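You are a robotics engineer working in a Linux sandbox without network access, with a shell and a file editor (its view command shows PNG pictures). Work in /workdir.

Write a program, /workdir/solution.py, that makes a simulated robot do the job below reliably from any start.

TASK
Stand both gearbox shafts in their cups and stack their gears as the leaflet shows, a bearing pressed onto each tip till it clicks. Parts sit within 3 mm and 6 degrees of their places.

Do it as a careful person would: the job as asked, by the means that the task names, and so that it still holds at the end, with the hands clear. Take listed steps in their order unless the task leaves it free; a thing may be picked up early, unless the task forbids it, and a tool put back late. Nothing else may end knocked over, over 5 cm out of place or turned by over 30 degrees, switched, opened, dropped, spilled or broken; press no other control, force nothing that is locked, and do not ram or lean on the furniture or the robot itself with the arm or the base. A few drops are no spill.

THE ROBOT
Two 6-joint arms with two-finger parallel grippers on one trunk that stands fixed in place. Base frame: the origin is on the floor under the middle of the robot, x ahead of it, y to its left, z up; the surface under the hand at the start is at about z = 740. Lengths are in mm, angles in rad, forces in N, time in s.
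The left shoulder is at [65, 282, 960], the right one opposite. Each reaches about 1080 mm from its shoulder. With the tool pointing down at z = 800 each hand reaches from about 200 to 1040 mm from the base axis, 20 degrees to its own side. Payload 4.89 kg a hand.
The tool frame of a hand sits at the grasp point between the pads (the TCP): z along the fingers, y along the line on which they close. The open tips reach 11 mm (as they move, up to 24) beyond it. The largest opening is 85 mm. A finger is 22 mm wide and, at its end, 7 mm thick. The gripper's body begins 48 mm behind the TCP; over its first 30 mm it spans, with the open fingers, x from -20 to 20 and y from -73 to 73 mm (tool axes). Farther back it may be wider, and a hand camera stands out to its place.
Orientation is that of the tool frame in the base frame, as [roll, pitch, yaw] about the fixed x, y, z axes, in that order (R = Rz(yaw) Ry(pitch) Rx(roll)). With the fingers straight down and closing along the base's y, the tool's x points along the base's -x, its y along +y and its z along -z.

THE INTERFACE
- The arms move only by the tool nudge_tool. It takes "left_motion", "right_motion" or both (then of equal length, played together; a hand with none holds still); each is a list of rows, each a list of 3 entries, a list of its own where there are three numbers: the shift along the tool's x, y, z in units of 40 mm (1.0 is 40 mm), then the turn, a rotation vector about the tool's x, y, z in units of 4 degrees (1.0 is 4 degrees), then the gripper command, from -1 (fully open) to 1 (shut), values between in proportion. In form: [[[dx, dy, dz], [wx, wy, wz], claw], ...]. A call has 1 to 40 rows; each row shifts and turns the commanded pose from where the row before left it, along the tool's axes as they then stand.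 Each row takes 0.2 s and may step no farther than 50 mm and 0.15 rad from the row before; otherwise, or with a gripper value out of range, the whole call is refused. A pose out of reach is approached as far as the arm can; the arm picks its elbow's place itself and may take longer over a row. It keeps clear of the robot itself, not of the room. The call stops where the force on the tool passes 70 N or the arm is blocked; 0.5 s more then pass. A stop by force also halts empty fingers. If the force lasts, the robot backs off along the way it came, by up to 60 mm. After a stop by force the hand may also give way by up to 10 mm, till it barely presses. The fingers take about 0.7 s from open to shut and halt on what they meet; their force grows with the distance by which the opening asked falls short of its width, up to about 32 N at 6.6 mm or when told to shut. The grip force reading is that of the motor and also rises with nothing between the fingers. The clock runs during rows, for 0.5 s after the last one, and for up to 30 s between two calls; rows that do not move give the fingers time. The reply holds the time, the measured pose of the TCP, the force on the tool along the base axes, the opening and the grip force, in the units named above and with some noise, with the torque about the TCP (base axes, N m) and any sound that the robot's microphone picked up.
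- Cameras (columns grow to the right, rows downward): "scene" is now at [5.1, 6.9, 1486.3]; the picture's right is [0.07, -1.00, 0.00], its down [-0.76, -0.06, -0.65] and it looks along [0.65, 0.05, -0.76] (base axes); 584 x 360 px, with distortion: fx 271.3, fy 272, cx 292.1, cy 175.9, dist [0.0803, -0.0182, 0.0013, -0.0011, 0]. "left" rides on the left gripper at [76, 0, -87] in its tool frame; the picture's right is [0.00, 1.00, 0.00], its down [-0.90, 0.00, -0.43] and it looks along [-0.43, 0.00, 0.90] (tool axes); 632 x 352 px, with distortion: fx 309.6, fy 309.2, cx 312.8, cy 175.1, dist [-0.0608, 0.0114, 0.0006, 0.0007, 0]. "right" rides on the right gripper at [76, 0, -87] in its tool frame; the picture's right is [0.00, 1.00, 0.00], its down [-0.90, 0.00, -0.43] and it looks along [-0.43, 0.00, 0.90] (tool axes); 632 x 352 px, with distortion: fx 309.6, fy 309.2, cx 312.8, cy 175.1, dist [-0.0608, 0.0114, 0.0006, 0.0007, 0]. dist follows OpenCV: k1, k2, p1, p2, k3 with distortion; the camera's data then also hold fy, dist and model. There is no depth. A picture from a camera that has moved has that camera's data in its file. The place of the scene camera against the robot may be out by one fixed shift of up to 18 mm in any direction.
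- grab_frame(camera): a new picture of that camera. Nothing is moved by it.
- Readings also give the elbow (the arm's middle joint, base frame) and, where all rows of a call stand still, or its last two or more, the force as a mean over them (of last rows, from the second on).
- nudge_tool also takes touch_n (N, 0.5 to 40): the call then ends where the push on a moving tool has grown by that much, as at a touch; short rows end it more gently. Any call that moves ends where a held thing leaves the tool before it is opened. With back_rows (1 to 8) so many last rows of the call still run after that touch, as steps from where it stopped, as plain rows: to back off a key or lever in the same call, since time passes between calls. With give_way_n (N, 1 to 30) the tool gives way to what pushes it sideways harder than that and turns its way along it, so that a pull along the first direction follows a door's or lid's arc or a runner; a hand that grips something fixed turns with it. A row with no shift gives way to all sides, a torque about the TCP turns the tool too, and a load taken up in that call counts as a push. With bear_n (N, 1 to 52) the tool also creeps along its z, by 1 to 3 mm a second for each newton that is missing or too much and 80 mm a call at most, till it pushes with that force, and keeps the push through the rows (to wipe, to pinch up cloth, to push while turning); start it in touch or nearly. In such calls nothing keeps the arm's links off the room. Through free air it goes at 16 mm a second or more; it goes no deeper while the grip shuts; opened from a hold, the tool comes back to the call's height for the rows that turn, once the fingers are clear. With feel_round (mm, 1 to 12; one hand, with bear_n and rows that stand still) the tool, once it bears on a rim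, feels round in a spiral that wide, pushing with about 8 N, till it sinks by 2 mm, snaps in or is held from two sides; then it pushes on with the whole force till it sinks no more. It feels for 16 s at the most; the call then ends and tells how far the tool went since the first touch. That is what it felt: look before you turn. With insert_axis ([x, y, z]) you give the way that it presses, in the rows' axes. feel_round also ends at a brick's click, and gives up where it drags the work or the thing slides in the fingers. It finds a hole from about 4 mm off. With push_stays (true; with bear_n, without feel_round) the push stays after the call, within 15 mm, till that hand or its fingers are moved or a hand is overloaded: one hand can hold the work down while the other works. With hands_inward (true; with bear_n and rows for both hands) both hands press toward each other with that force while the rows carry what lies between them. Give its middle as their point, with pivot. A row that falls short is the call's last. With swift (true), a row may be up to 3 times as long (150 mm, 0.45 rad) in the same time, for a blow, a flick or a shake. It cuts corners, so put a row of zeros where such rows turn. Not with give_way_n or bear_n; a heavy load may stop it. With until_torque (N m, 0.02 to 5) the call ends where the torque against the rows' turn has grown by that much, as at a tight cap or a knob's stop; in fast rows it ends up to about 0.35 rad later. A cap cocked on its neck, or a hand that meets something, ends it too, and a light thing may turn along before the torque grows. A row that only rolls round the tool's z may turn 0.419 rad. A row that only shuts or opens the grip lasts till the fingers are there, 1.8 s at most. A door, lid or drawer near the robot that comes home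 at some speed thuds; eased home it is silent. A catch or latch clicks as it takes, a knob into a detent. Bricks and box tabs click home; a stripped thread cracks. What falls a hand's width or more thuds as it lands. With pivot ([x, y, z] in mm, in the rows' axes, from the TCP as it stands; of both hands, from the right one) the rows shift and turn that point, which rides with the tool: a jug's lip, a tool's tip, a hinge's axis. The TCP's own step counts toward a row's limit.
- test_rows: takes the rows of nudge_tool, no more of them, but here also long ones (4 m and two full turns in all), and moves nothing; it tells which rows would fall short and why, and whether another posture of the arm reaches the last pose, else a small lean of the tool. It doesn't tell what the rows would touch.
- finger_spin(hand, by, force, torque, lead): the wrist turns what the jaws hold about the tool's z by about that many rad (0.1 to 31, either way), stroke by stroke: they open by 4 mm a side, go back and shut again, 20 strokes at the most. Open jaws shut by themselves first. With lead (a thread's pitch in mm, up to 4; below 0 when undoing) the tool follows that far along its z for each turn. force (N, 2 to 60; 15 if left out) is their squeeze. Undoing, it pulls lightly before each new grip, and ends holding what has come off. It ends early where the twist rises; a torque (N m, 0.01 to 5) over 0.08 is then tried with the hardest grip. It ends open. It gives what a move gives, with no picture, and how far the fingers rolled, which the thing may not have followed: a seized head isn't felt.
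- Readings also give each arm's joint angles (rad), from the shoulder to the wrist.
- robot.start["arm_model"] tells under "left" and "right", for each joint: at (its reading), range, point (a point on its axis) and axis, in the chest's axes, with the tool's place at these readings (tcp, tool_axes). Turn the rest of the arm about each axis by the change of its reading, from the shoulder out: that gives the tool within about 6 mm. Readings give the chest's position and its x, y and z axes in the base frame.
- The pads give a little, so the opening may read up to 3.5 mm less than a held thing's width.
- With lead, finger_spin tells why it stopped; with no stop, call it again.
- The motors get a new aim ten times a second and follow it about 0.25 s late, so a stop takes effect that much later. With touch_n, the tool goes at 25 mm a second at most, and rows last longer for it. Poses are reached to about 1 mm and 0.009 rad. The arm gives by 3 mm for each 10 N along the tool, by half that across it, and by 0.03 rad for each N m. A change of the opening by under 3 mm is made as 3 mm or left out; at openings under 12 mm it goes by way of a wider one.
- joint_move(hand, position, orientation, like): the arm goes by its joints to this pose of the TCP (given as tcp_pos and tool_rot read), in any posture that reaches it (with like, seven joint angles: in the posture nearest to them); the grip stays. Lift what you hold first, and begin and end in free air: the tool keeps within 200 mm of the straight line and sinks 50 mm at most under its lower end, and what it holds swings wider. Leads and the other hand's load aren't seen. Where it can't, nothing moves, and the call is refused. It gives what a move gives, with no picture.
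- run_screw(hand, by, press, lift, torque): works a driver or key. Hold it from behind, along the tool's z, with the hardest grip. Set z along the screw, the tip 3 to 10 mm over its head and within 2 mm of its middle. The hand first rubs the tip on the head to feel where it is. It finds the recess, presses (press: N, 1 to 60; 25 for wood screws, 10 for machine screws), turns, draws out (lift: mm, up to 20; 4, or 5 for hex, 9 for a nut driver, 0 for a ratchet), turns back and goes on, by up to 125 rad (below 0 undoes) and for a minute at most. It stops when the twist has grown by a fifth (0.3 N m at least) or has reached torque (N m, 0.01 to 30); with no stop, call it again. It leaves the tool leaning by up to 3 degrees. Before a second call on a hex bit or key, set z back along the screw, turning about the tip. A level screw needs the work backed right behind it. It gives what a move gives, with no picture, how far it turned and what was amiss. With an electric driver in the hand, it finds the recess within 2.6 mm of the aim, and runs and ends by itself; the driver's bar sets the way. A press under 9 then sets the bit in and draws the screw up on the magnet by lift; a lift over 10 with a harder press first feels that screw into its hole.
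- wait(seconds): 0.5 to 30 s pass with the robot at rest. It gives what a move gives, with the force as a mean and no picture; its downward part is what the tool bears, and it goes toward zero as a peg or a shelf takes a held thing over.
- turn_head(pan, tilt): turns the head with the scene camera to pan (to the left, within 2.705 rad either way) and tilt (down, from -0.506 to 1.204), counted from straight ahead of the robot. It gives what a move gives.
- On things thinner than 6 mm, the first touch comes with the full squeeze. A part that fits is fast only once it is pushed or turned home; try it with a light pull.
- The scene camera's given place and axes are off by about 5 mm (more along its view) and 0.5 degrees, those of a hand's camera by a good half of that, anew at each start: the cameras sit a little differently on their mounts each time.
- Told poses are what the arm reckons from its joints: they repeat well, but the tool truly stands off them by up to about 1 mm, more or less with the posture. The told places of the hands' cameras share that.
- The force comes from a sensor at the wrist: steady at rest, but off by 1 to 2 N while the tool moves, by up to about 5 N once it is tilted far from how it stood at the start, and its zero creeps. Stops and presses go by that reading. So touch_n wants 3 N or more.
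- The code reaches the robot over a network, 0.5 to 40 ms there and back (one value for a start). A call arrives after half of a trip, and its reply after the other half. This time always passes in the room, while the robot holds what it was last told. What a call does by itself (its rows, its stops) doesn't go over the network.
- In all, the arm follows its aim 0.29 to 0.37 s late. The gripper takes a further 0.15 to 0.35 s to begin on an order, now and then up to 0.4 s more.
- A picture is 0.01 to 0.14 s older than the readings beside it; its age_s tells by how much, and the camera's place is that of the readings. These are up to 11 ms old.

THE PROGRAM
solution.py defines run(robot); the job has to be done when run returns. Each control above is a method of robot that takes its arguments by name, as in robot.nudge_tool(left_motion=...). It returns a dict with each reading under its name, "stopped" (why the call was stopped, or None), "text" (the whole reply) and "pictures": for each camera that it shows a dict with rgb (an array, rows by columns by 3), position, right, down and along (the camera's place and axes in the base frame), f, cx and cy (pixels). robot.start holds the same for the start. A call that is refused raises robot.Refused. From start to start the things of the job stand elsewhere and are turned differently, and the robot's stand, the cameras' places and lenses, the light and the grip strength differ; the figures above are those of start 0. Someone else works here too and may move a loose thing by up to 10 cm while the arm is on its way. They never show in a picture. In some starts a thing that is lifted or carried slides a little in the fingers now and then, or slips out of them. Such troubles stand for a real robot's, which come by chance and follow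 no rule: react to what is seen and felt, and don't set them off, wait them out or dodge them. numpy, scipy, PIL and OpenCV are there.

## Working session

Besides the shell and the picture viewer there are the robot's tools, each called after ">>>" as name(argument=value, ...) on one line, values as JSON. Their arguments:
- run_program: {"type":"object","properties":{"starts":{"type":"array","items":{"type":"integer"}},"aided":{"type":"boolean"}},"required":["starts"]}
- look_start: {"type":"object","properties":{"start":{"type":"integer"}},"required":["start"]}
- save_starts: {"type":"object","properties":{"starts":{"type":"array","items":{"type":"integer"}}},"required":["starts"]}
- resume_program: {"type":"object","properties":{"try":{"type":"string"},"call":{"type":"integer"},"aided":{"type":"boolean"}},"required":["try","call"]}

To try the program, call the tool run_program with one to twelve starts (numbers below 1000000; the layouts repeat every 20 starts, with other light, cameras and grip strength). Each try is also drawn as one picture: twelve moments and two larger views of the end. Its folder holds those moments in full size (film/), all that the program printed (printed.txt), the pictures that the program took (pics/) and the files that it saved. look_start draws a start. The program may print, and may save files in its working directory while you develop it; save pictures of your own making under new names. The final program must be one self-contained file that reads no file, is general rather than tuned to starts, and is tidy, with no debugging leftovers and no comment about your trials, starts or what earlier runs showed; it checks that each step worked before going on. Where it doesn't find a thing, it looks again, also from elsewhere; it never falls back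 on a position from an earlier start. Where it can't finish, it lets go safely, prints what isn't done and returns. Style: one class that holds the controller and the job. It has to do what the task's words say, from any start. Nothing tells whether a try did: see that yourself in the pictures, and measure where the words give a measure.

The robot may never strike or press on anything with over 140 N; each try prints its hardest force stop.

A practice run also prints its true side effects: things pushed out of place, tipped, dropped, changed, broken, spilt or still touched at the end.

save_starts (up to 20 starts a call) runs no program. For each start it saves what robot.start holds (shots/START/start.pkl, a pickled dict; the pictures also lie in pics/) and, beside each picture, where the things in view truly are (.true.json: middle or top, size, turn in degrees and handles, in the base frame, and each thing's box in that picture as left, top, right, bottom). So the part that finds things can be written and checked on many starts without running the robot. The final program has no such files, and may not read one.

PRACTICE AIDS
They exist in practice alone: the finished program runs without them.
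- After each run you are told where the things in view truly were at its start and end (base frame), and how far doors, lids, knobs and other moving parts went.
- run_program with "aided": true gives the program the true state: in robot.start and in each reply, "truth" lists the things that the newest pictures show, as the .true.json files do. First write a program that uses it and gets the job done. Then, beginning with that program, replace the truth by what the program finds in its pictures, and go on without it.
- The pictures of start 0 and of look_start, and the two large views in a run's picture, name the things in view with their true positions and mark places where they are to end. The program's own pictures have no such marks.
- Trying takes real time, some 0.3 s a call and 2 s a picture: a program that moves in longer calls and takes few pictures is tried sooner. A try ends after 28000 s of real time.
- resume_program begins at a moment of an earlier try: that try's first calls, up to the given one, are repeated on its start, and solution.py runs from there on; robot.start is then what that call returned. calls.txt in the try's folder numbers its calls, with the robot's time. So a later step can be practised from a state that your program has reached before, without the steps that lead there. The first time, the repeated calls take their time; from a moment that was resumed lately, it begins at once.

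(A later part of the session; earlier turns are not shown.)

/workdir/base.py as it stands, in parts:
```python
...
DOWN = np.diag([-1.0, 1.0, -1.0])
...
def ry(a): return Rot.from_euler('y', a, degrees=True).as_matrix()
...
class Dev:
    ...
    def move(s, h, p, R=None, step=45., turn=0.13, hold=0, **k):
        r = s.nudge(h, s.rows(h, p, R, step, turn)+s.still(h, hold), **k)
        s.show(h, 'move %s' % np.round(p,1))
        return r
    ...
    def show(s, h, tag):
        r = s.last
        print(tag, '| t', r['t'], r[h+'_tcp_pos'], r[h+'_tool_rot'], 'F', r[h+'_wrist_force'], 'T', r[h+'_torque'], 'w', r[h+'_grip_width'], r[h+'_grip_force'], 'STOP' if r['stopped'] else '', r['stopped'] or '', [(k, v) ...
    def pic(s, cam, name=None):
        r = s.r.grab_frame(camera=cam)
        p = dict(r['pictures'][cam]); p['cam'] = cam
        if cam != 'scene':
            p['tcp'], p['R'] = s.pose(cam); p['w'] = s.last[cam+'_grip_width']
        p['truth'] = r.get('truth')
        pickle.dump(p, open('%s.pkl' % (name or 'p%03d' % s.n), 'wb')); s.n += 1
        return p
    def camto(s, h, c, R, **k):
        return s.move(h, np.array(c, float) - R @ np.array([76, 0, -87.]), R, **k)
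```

```bash
cd /workdir && head -c 2700 runs/003_start0/printed.txt | tail -c 700; cat > u.py <<'E'
import numpy as np, cv2, pickle
def L(p): return pickle.load(open(p,'rb'))
def proj(p,X):
    X=np.asarray(X,float); d=X-p['position']
    z=d@p['along']; x=d@p['right']/z; y=d@p['down']/z
    k1,k2,p1,p2,k3=p['dist']; r=x*x+y*y; s=1+k1*r+k2*r*r+k3*r**3
    u=x*s+2*p1*x*y+p2*(r+2*x*x); v=y*s+p1*(r+2*y*y)+2*p2*x*y
    return np.stack([p['f']*u+p['cx'],p['fy']*v+p['cy']],-1)
def ray(p,uv):
    K=np.array([[p['f'],0,p['cx']],[0,p['fy'],p['cy']],[0,0,1]])
    n=cv2.undistortPoints(np.array(uv,float).reshape(-1,1,2),K,np.array(p['dist'])).reshape(-1,2)
    return n[:,:1]*p['right']+n[:,1:]*p['down']+p['along']
def onz(p,uv,z):
    r=ray(p,uv); return p['position']+r*((z-p['position'][2])/r[:,2:])
def warp(p,X,inter=cv2.INTER_CUBIC):
    uv=proj(p,X).astype(np.float32)
    return cv2.remap(p['rgb'],uv[...,0],uv[...,1],inter)
def ortho(p,x0,x1,y0,y1,z,s):
    xs=np.arange(x1,x0,-s); ys=np.arange(y1,y0,-s)
    X=np.stack(np.broadcast_arrays(xs[:,None],ys[None,:],z),-1)
    return warp(p,X)
def W(name,im,s=1):
    if s!=1: im=cv2.resize(im,None,fx=s,fy=s,interpolation=cv2.INTER_CUBIC)
    cv2.imwrite('v/'+name+'.png',im[...,::-1] if im.ndim==3 else im)
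def grid(ims,n):
    ims=list(ims)
    while len(ims)%n: ims.append(np.zeros_like(ims[0]))
    return np.vstack([np.hstack(ims[i:i+n]) for i in range(0,len(ims),n)])
E
python3 -c "
from u import *
P=[L(f'runs/003_start0/p{i:03d}.pkl') for i in range(11)]
W('a',P[0]['rgb'][::-1,::-1],2)
W('b',grid([P[i]['rgb'][::-1,::-1] for i in (3,2,1,6,5,4,9,8,7)],3))
"
```

```text
name': 'plain gear', 'centre': [681.0, -299.0, 755.0], 'size': [47.0, 47.0, 12.0], 'yaw': 124.0, 'tilt': 0, 'foot_top_z': [749.0, 761.0]}, {'name': 'large plain gear', 'centre': [763.0, -226.0, 755.0], 'size': [52.0, 52.0, 12.0], 'yaw': -104.0, 'tilt': 0, 'foot_top_z': [749.0, 761.0]}]
['Refused', 'start']
move [ 500  450 1060] | t 1.7 [499.9, 450.6, 1060.4] [-3.138, 0.003, 3.141] F [0.3, -0.3, 0.3] T [0.07, 0.03, -0.02] w 85.2 0.1   [("left joints allow a turn about the tool's z of", [2.618, -3.316])]
t: 1.7
left_tcp_pos: [499.9, 450.6, 1060.4]
left_tool_rot: [-3.138, 0.003, 3.141]
left_wrist_force: [0.3, -0.3, 0.3]
left_torque: [0.07, 0.03, -0.02]
left_grip_width: 85.2
left_grip_force: 0.1
```

View /workdir/v/a.png

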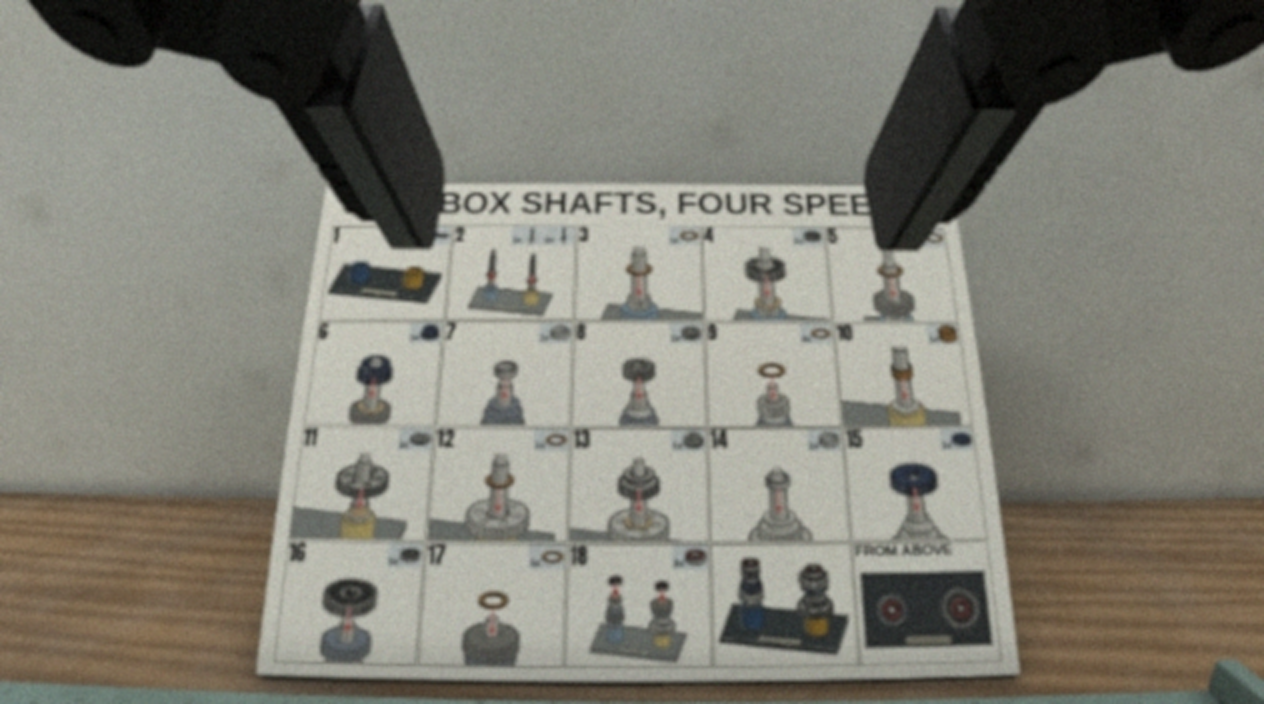

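View /workdir/v/b.png

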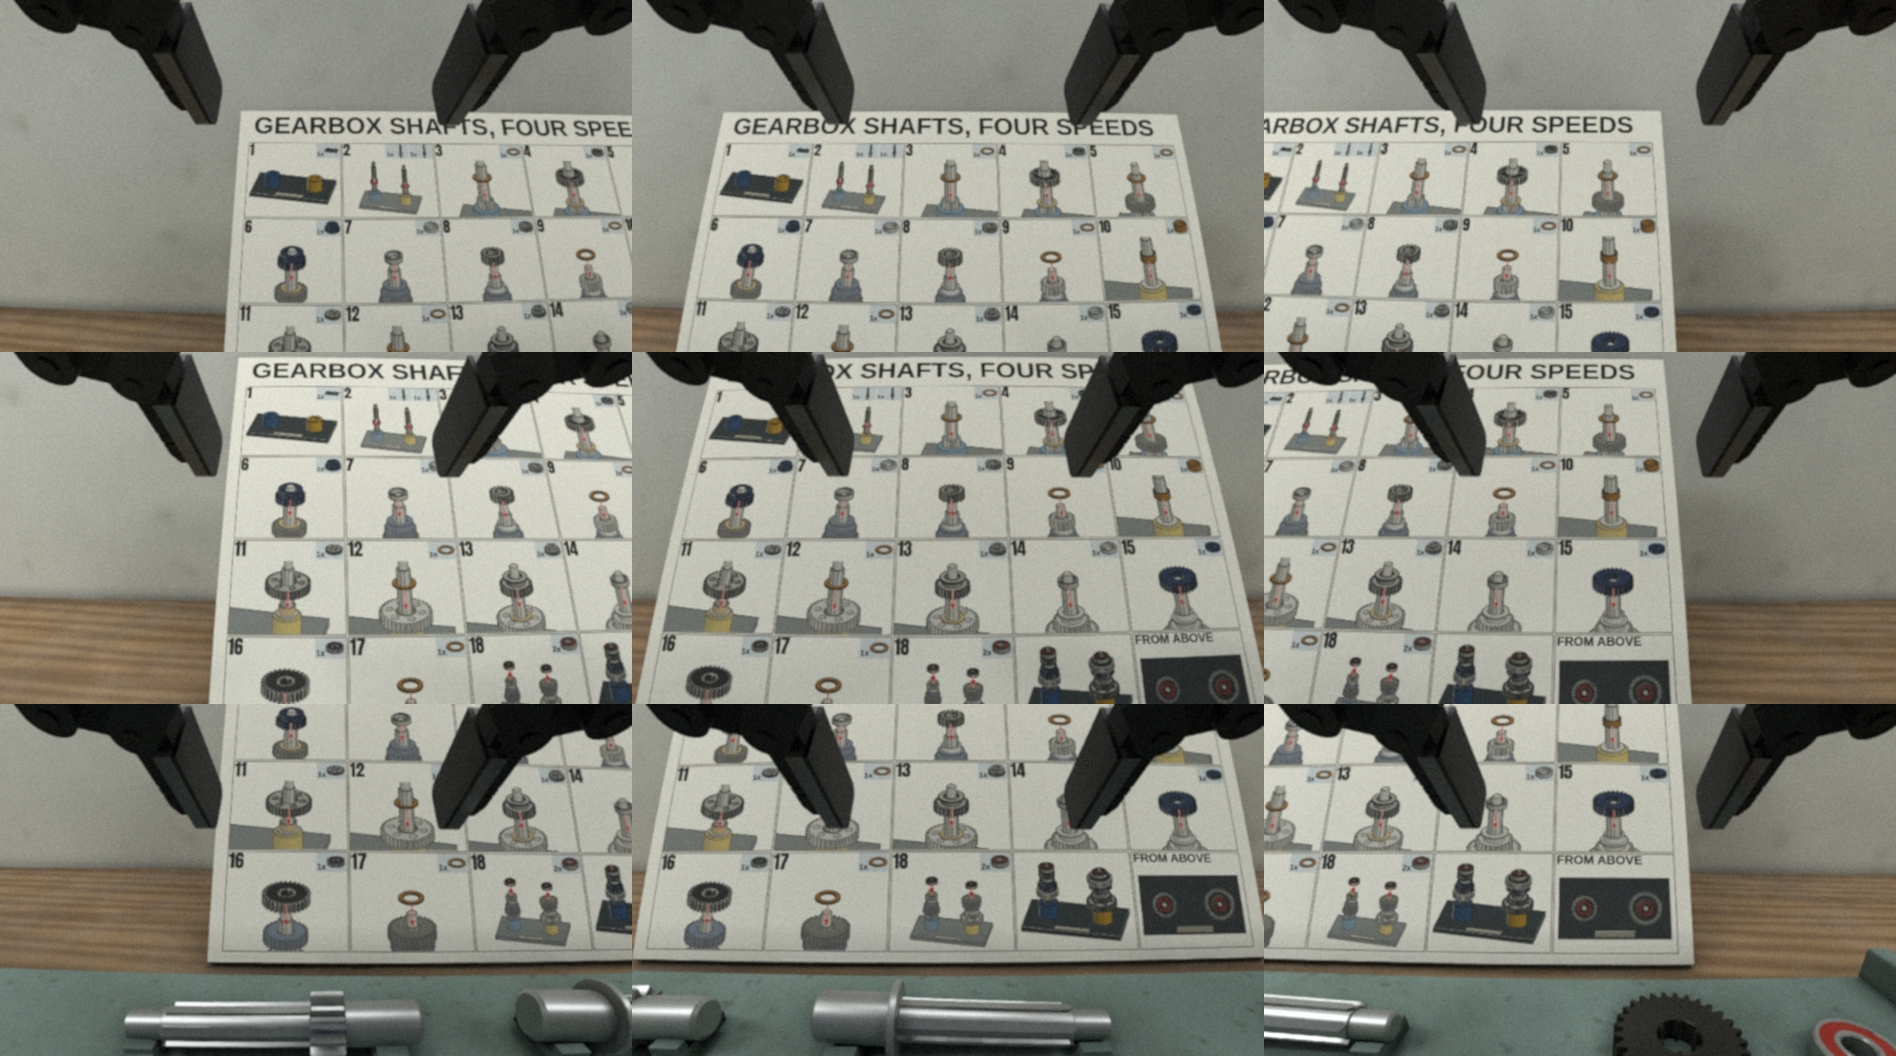

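```bash
cd /workdir && sed -i "s/, \[(k, v) for k, v in r.items() if k not in s.r.start and k != 'truth'\] or ''/, r.get(h+'_mean force',''), [(k, v) for k, v in r.items() if k not in s.r.start and k != 'truth' and 'mean force' not in k and 'joints allow' not in k] or ''/" base.py && cat > e2.py <<'E'
def run(robot):
    d = Dev(robot)
    d.move('right', [450, -550, 1060], DOWN)
    h='left'
    R = ry(-30.5) @ DOWN
    n = np.array([-0.83,0,0.56]); up=np.array([0.56,0,0.83]); c=np.array([929,-47,873.])
    for v in (85, 10, -90):
        for y in (110, -110):
            d.camto(h, c+n*160+up*(v+15)+[0,y,0], R, hold=2)
            d.pic(h)
    R = ry(25.5) @ DOWN
    d.move(h,[700,0,950],R)
    for x,y in ((764,112),(766,-52),(740,-260),(620,-180),(530,-180),(584,-374),(635,30),(570,220),(640,290),(477,453)):
        d.camto(h, [x+10,y,915], R, hold=2)
        d.pic(h)
    R = ry(-35) @ DOWN
    d.move(h,[500,300,950],R)
    for x,y in ((545,200),(635,30),(545,-150),(700,-260),(764,-52),(764,112),(640,290)):
        d.move(h, [x-10,y,830], R, hold=2)
        d.pic(h)
    R = ry(25.5) @ DOWN
    d.camto(h, [620,30,1200], R, hold=2)
    d.pic(h)
E
cat base.py e2.py > solution.py
```

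```text
(no output)
```

>>> run_program(starts=[0], aided=true)

```text
start 0: the program ran to its end; ended at 53 s after 51 calls; force stops 0; side effects: none; picture: runs/004_start0/film.png
truly, at the start (base frame, mm): pinion shaft middle [764.0, 112.0, 762.0], turned 160.0 degrees; flanged shaft middle [766.0, -52.0, 763.0], turned 147.0 degrees; thrust washer middle [545.0, 170.0, 764.0], turned -90.0 degrees; drilled gear middle [586.0, 180.0, 755.0], turned -34.0 degrees; thrust washer middle [545.0, 230.0, 764.0], turned -90.0 degrees; necked gear middle [620.0, 270.0, 759.0], turned -90.0 degrees; shaft collar middle [477.0, 453.0, 744.0], turned 173.0 degrees; small gear middle [620.0, 345.0, 755.0], turned -90.0 degrees; thrust washer middle [545.0, 290.0, 764.0], turned -90.0 degrees; gear bush middle [496.0, -240.0, 751.0], turned -105.0 degrees; large drilled gear middle [620.0, -140.0, 755.0], turned -90.0 degrees; thrust washer middle [545.0, -110.0, 764.0], turned -90.0 degrees; necked gear middle [620.0, -225.0, 759.0], turned -90.0 degrees; shaft collar middle [584.0, -374.0, 744.0], turned -95.0 degrees; plain gear middle [681.0, -299.0, 755.0], turned 124.0 degrees; large plain gear middle [763.0, -226.0, 755.0], turned -104.0 degrees
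truly, at the end (base frame, mm): pinion shaft middle [764.0, 112.0, 762.0], turned 160.0 degrees; flanged shaft middle [766.0, -52.0, 763.0], turned 147.0 degrees; thrust washer middle [545.0, 170.0, 764.0], turned -90.0 degrees; drilled gear middle [586.0, 180.0, 755.0], turned -34.0 degrees; thrust washer middle [545.0, 230.0, 764.0], turned -90.0 degrees; necked gear middle [620.0, 270.0, 759.0], turned -90.0 degrees; shaft collar middle [477.0, 453.0, 744.0], turned 173.0 degrees; small gear middle [620.0, 345.0, 755.0], turned -90.0 degrees; thrust washer middle [545.0, 290.0, 764.0], turned -90.0 degrees; gear bush middle [496.0, -240.0, 751.0], turned -105.0 degrees; large drilled gear middle [620.0, -140.0, 755.0], turned -90.0 degrees; thrust washer middle [545.0, -110.0, 764.0], turned -90.0 degrees; necked gear middle [620.0, -225.0, 759.0], turned -90.0 degrees; shaft collar middle [584.0, -374.0, 744.0], turned -95.0 degrees; plain gear middle [681.0, -299.0, 755.0], turned 124.0 degrees; large plain gear middle [763.0, -226.0, 755.0], turned -104.0 degrees
the arm can', 'row 6 (row 6: joint 3 at its end (1 is at the shoulder); short by 11.0 mm and 0.0 rad)')]
move [ 571.1 -180.   803.8] | t 24.4 [571.3, -179.9, 804.6] [3.138, -0.443, -3.138] F [-0.3, 0.7, 0.8] T [-0.07, -0.07, 0.05] w 85.2 0.0   [-0.63, 0.18, 0.57] 
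move [ 625.1 -374.   803.8] | t 25.5 [588.0, -241.8, 803.8] [-3.136, -0.445, 3.14] F [0.0, 0.6, 0.7] T [-0.08, 0.0, 0.06] w 85.2 0.0    [('left hand out of reach, approached as far as the arm can', 'row 2 (row 2: joint 3 at its end (1 is at the shoulder); short by 16.0 mm and 0.0 rad)')]
move [676.1  30.  803.8] | t 28.0 [675.8, 29.7, 805.0] [-3.14, -0.445, 3.142] F [-0.5, 0.2, 1.0] T [-0.02, -0.12, 0.02] w 85.2 0.1   [-0.24, 0.82, 1.0] 
move [611.1 220.  803.8] | t 30.1 [611.4, 220.4, 803.7] [3.136, -0.442, 3.139] F [-0.3, 0.1, 1.4] T [0.01, -0.12, 0.02] w 85.2 0.0   [-0.45, 0.71, 0.99] 
move [681.1 290.  803.8] | t 31.7 [681.5, 289.8, 804.4] [-3.136, -0.45, -3.138] F [-0.3, -0.2, 0.7] T [0.03, -0.08, -0.01] w 85.2 0.0   [-0.01, 0.34, 0.86] 
move [518.1 453.  803.8] | t 34.0 [518.3, 453.7, 803.3] [3.138, -0.442, 3.14] F [0.1, 0.0, 1.0] T [0.04, -0.05, 0.02] w 85.2 0.1   [-0.58, 0.58, 0.77] 
move [500 300 950] | t 36.4 [499.9, 300.5, 950.2] [-3.141, 0.611, -3.14] F [0.9, -1.1, -1.2] T [0.13, -0.01, 0.01] w 85.2 0.0    
move [535 200 830] | t 38.2 [534.4, 199.9, 829.5] [-3.14, 0.611, -3.14] F [1.4, -1.0, -0.7] T [0.12, 0.08, 0.02] w 85.2 0.1   [1.57, -1.4, -1.03] 
move [625  30 830] | t 40.3 [624.6, 29.5, 830.3] [-3.14, 0.611, -3.14] F [1.5, -0.9, -0.9] T [0.09, 0.08, 0.0] w 85.2 0.0   [1.81, -1.44, -1.29] 
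move [ 535 -150  830] | t 42.3 [534.9, -149.7, 829.0] [3.138, 0.611, 3.135] F [1.4, -0.6, -1.2] T [0.08, 0.05, -0.02] w 85.2 0.0   [1.24, -1.16, -1.37] 
move [ 690 -260  830] | t 44.4 [690.5, -259.2, 830.2] [3.14, 0.606, 3.141] F [0.9, -0.8, -1.1] T [0.09, 0.0, 0.0] w 85.2 0.1   [1.92, -1.49, -0.9] 
move [754 -52 830] | t 46.4 [753.4, -51.9, 830.1] [-3.138, 0.618, -3.134] F [0.6, -1.1, -1.4] T [0.13, -0.08, 0.02] w 85.2 0.1   [0.89, -0.35, -1.22] 
move [754 112 830] | t 48.3 [754.1, 111.7, 830.4] [3.138, 0.604, 3.133] F [1.3, -1.1, -1.3] T [0.14, 0.0, 0.03] w 85.2 0.1   [0.92, -0.86, -1.38] 
move [630 290 830] | t 50.3 [629.6, 289.5, 829.8] [3.136, 0.615, -3.142] F [1.4, -1.2, -1.0] T [0.15, 0.06, 0.03] w 85.2 0.1   [0.6, -0.84, -0.92] 
move [ 651.1   30.  1088.8] | t 53.2 [651.2, 31.1, 1090.2] [-3.139, -0.442, 3.138] F [-0.2, -0.1, 0.7] T [0.02, -0.07, 0.02] w 85.2 0.0   [-1.64, -0.19, 2.38]
```

```bash
cd /workdir && cut -c1-90,150-400 runs/004_start0/printed.txt | head -14; python3 -c "
from u import *
P=[L(f'runs/004_start0/p{i:03d}.pkl') for i in range(24)]
W('a',grid([P[i]['rgb'][::-1,::-1] for i in range(6)],2),1.5)
W('b',grid([P[i]['rgb'][::-1,::-1] for i in (6,7,9,10,12,13,14,15)],2),1.4)
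W('c',grid([P[i]['rgb'][::-1,::-1] for i in range(16,24)],2),1.4)
"
```

```text
move [ 450 -550 1060] | t 2.5 [450.4, -550.1, 1059.8] [3.138, 0.002, 3.14] F [0.3, -0.2, 0
move [ 961.8   63.  1009.2] | t 5.3 [960.8, 62.5, 1009.4] [3.14, 0.53, -3.14] F [0.6, -0.85] 
move [ 961.8 -157.  1009.2] | t 6.6 [960.3, -9.7, 1008.8] [3.142, 0.536, -3.142] F [1.3, -out of reach, approached as far as the arm can', 'row 2 (row 2: joint 3 at its end (1 is at the shoulder); short by 16.0 mm and 0.0 rad)')]
move [919.8  63.  947. ] | t 8.4 [920.0, 63.3, 946.8] [-3.14, 0.532, -3.142] F [0.8, -0.9,] 
move [ 919.8 -157.   947. ] | t 10.1 [919.0, -101.5, 946.6] [-3.14, 0.532, -3.142] F [1.3,nd out of reach, approached as far as the arm can', 'row 4 (row 4: joint 3 at its end (1 is at the shoulder); short by 12.0 mm and 0.0 rad)')]
move [863.8  63.  864. ] | t 12.3 [864.1, 63.1, 864.2] [-3.14, 0.532, -3.142] F [1.2, -1.15] 
move [ 863.8 -157.   864. ] | t 14.3 [863.6, -156.9, 863.3] [3.14, 0.536, 3.141] F [1.2, --0.68] 
move [700   0 950] | t 16.7 [700.6, -0.2, 950.9] [3.142, -0.445, -3.141] F [-0.3, -0.3, 1.
move [805.1 112.  803.8] | t 18.8 [804.9, 111.8, 803.1] [3.14, -0.447, -3.142] F [-0.5, 0.86] 
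move [807.1 -52.  803.8] | t 19.8 [802.9, 81.5, 803.4] [-3.14, -0.44, -3.142] F [-0.1, 0.7t of reach, approached as far as the arm can', 'row 1 (row 1: joint 3 at its end (1 is at the shoulder); short by 11.0 mm and 0.0 rad)')]
move [ 781.1 -260.   803.8] | t 20.6 [800.1, 72.2, 802.6] [-3.14, -0.438, -3.14] F [0.1, 0out of reach, approached as far as the arm can', 'row 1 (row 1: joint 3 at its end (1 is at the shoulder); short by 33.0 mm and 0.0 rad)')]
move [ 661.1 -180.   803.8] | t 22.6 [684.3, -134.2, 802.9] [-3.134, -0.436, 3.14] F [-0.2nd out of reach, approached as far as the arm can', 'row 6 (row 6: joint 3 at its end (1 is at the shoulder); short by 11.0 mm and 0.0 rad)')]
move [ 571.1 -180.   803.8] | t 24.4 [571.3, -179.9, 804.6] [3.138, -0.443, -3.138] F [-0.18, 0.57] 
move [ 625.1 -374.   803.8] | t 25.5 [588.0, -241.8, 803.8] [-3.136, -0.445, 3.14] F [0.0,out of reach, approached as far as the arm can', 'row 2 (row 2: joint 3 at its end (1 is at the shoulder); short by 16.0 mm and 0.0 rad)')]
```

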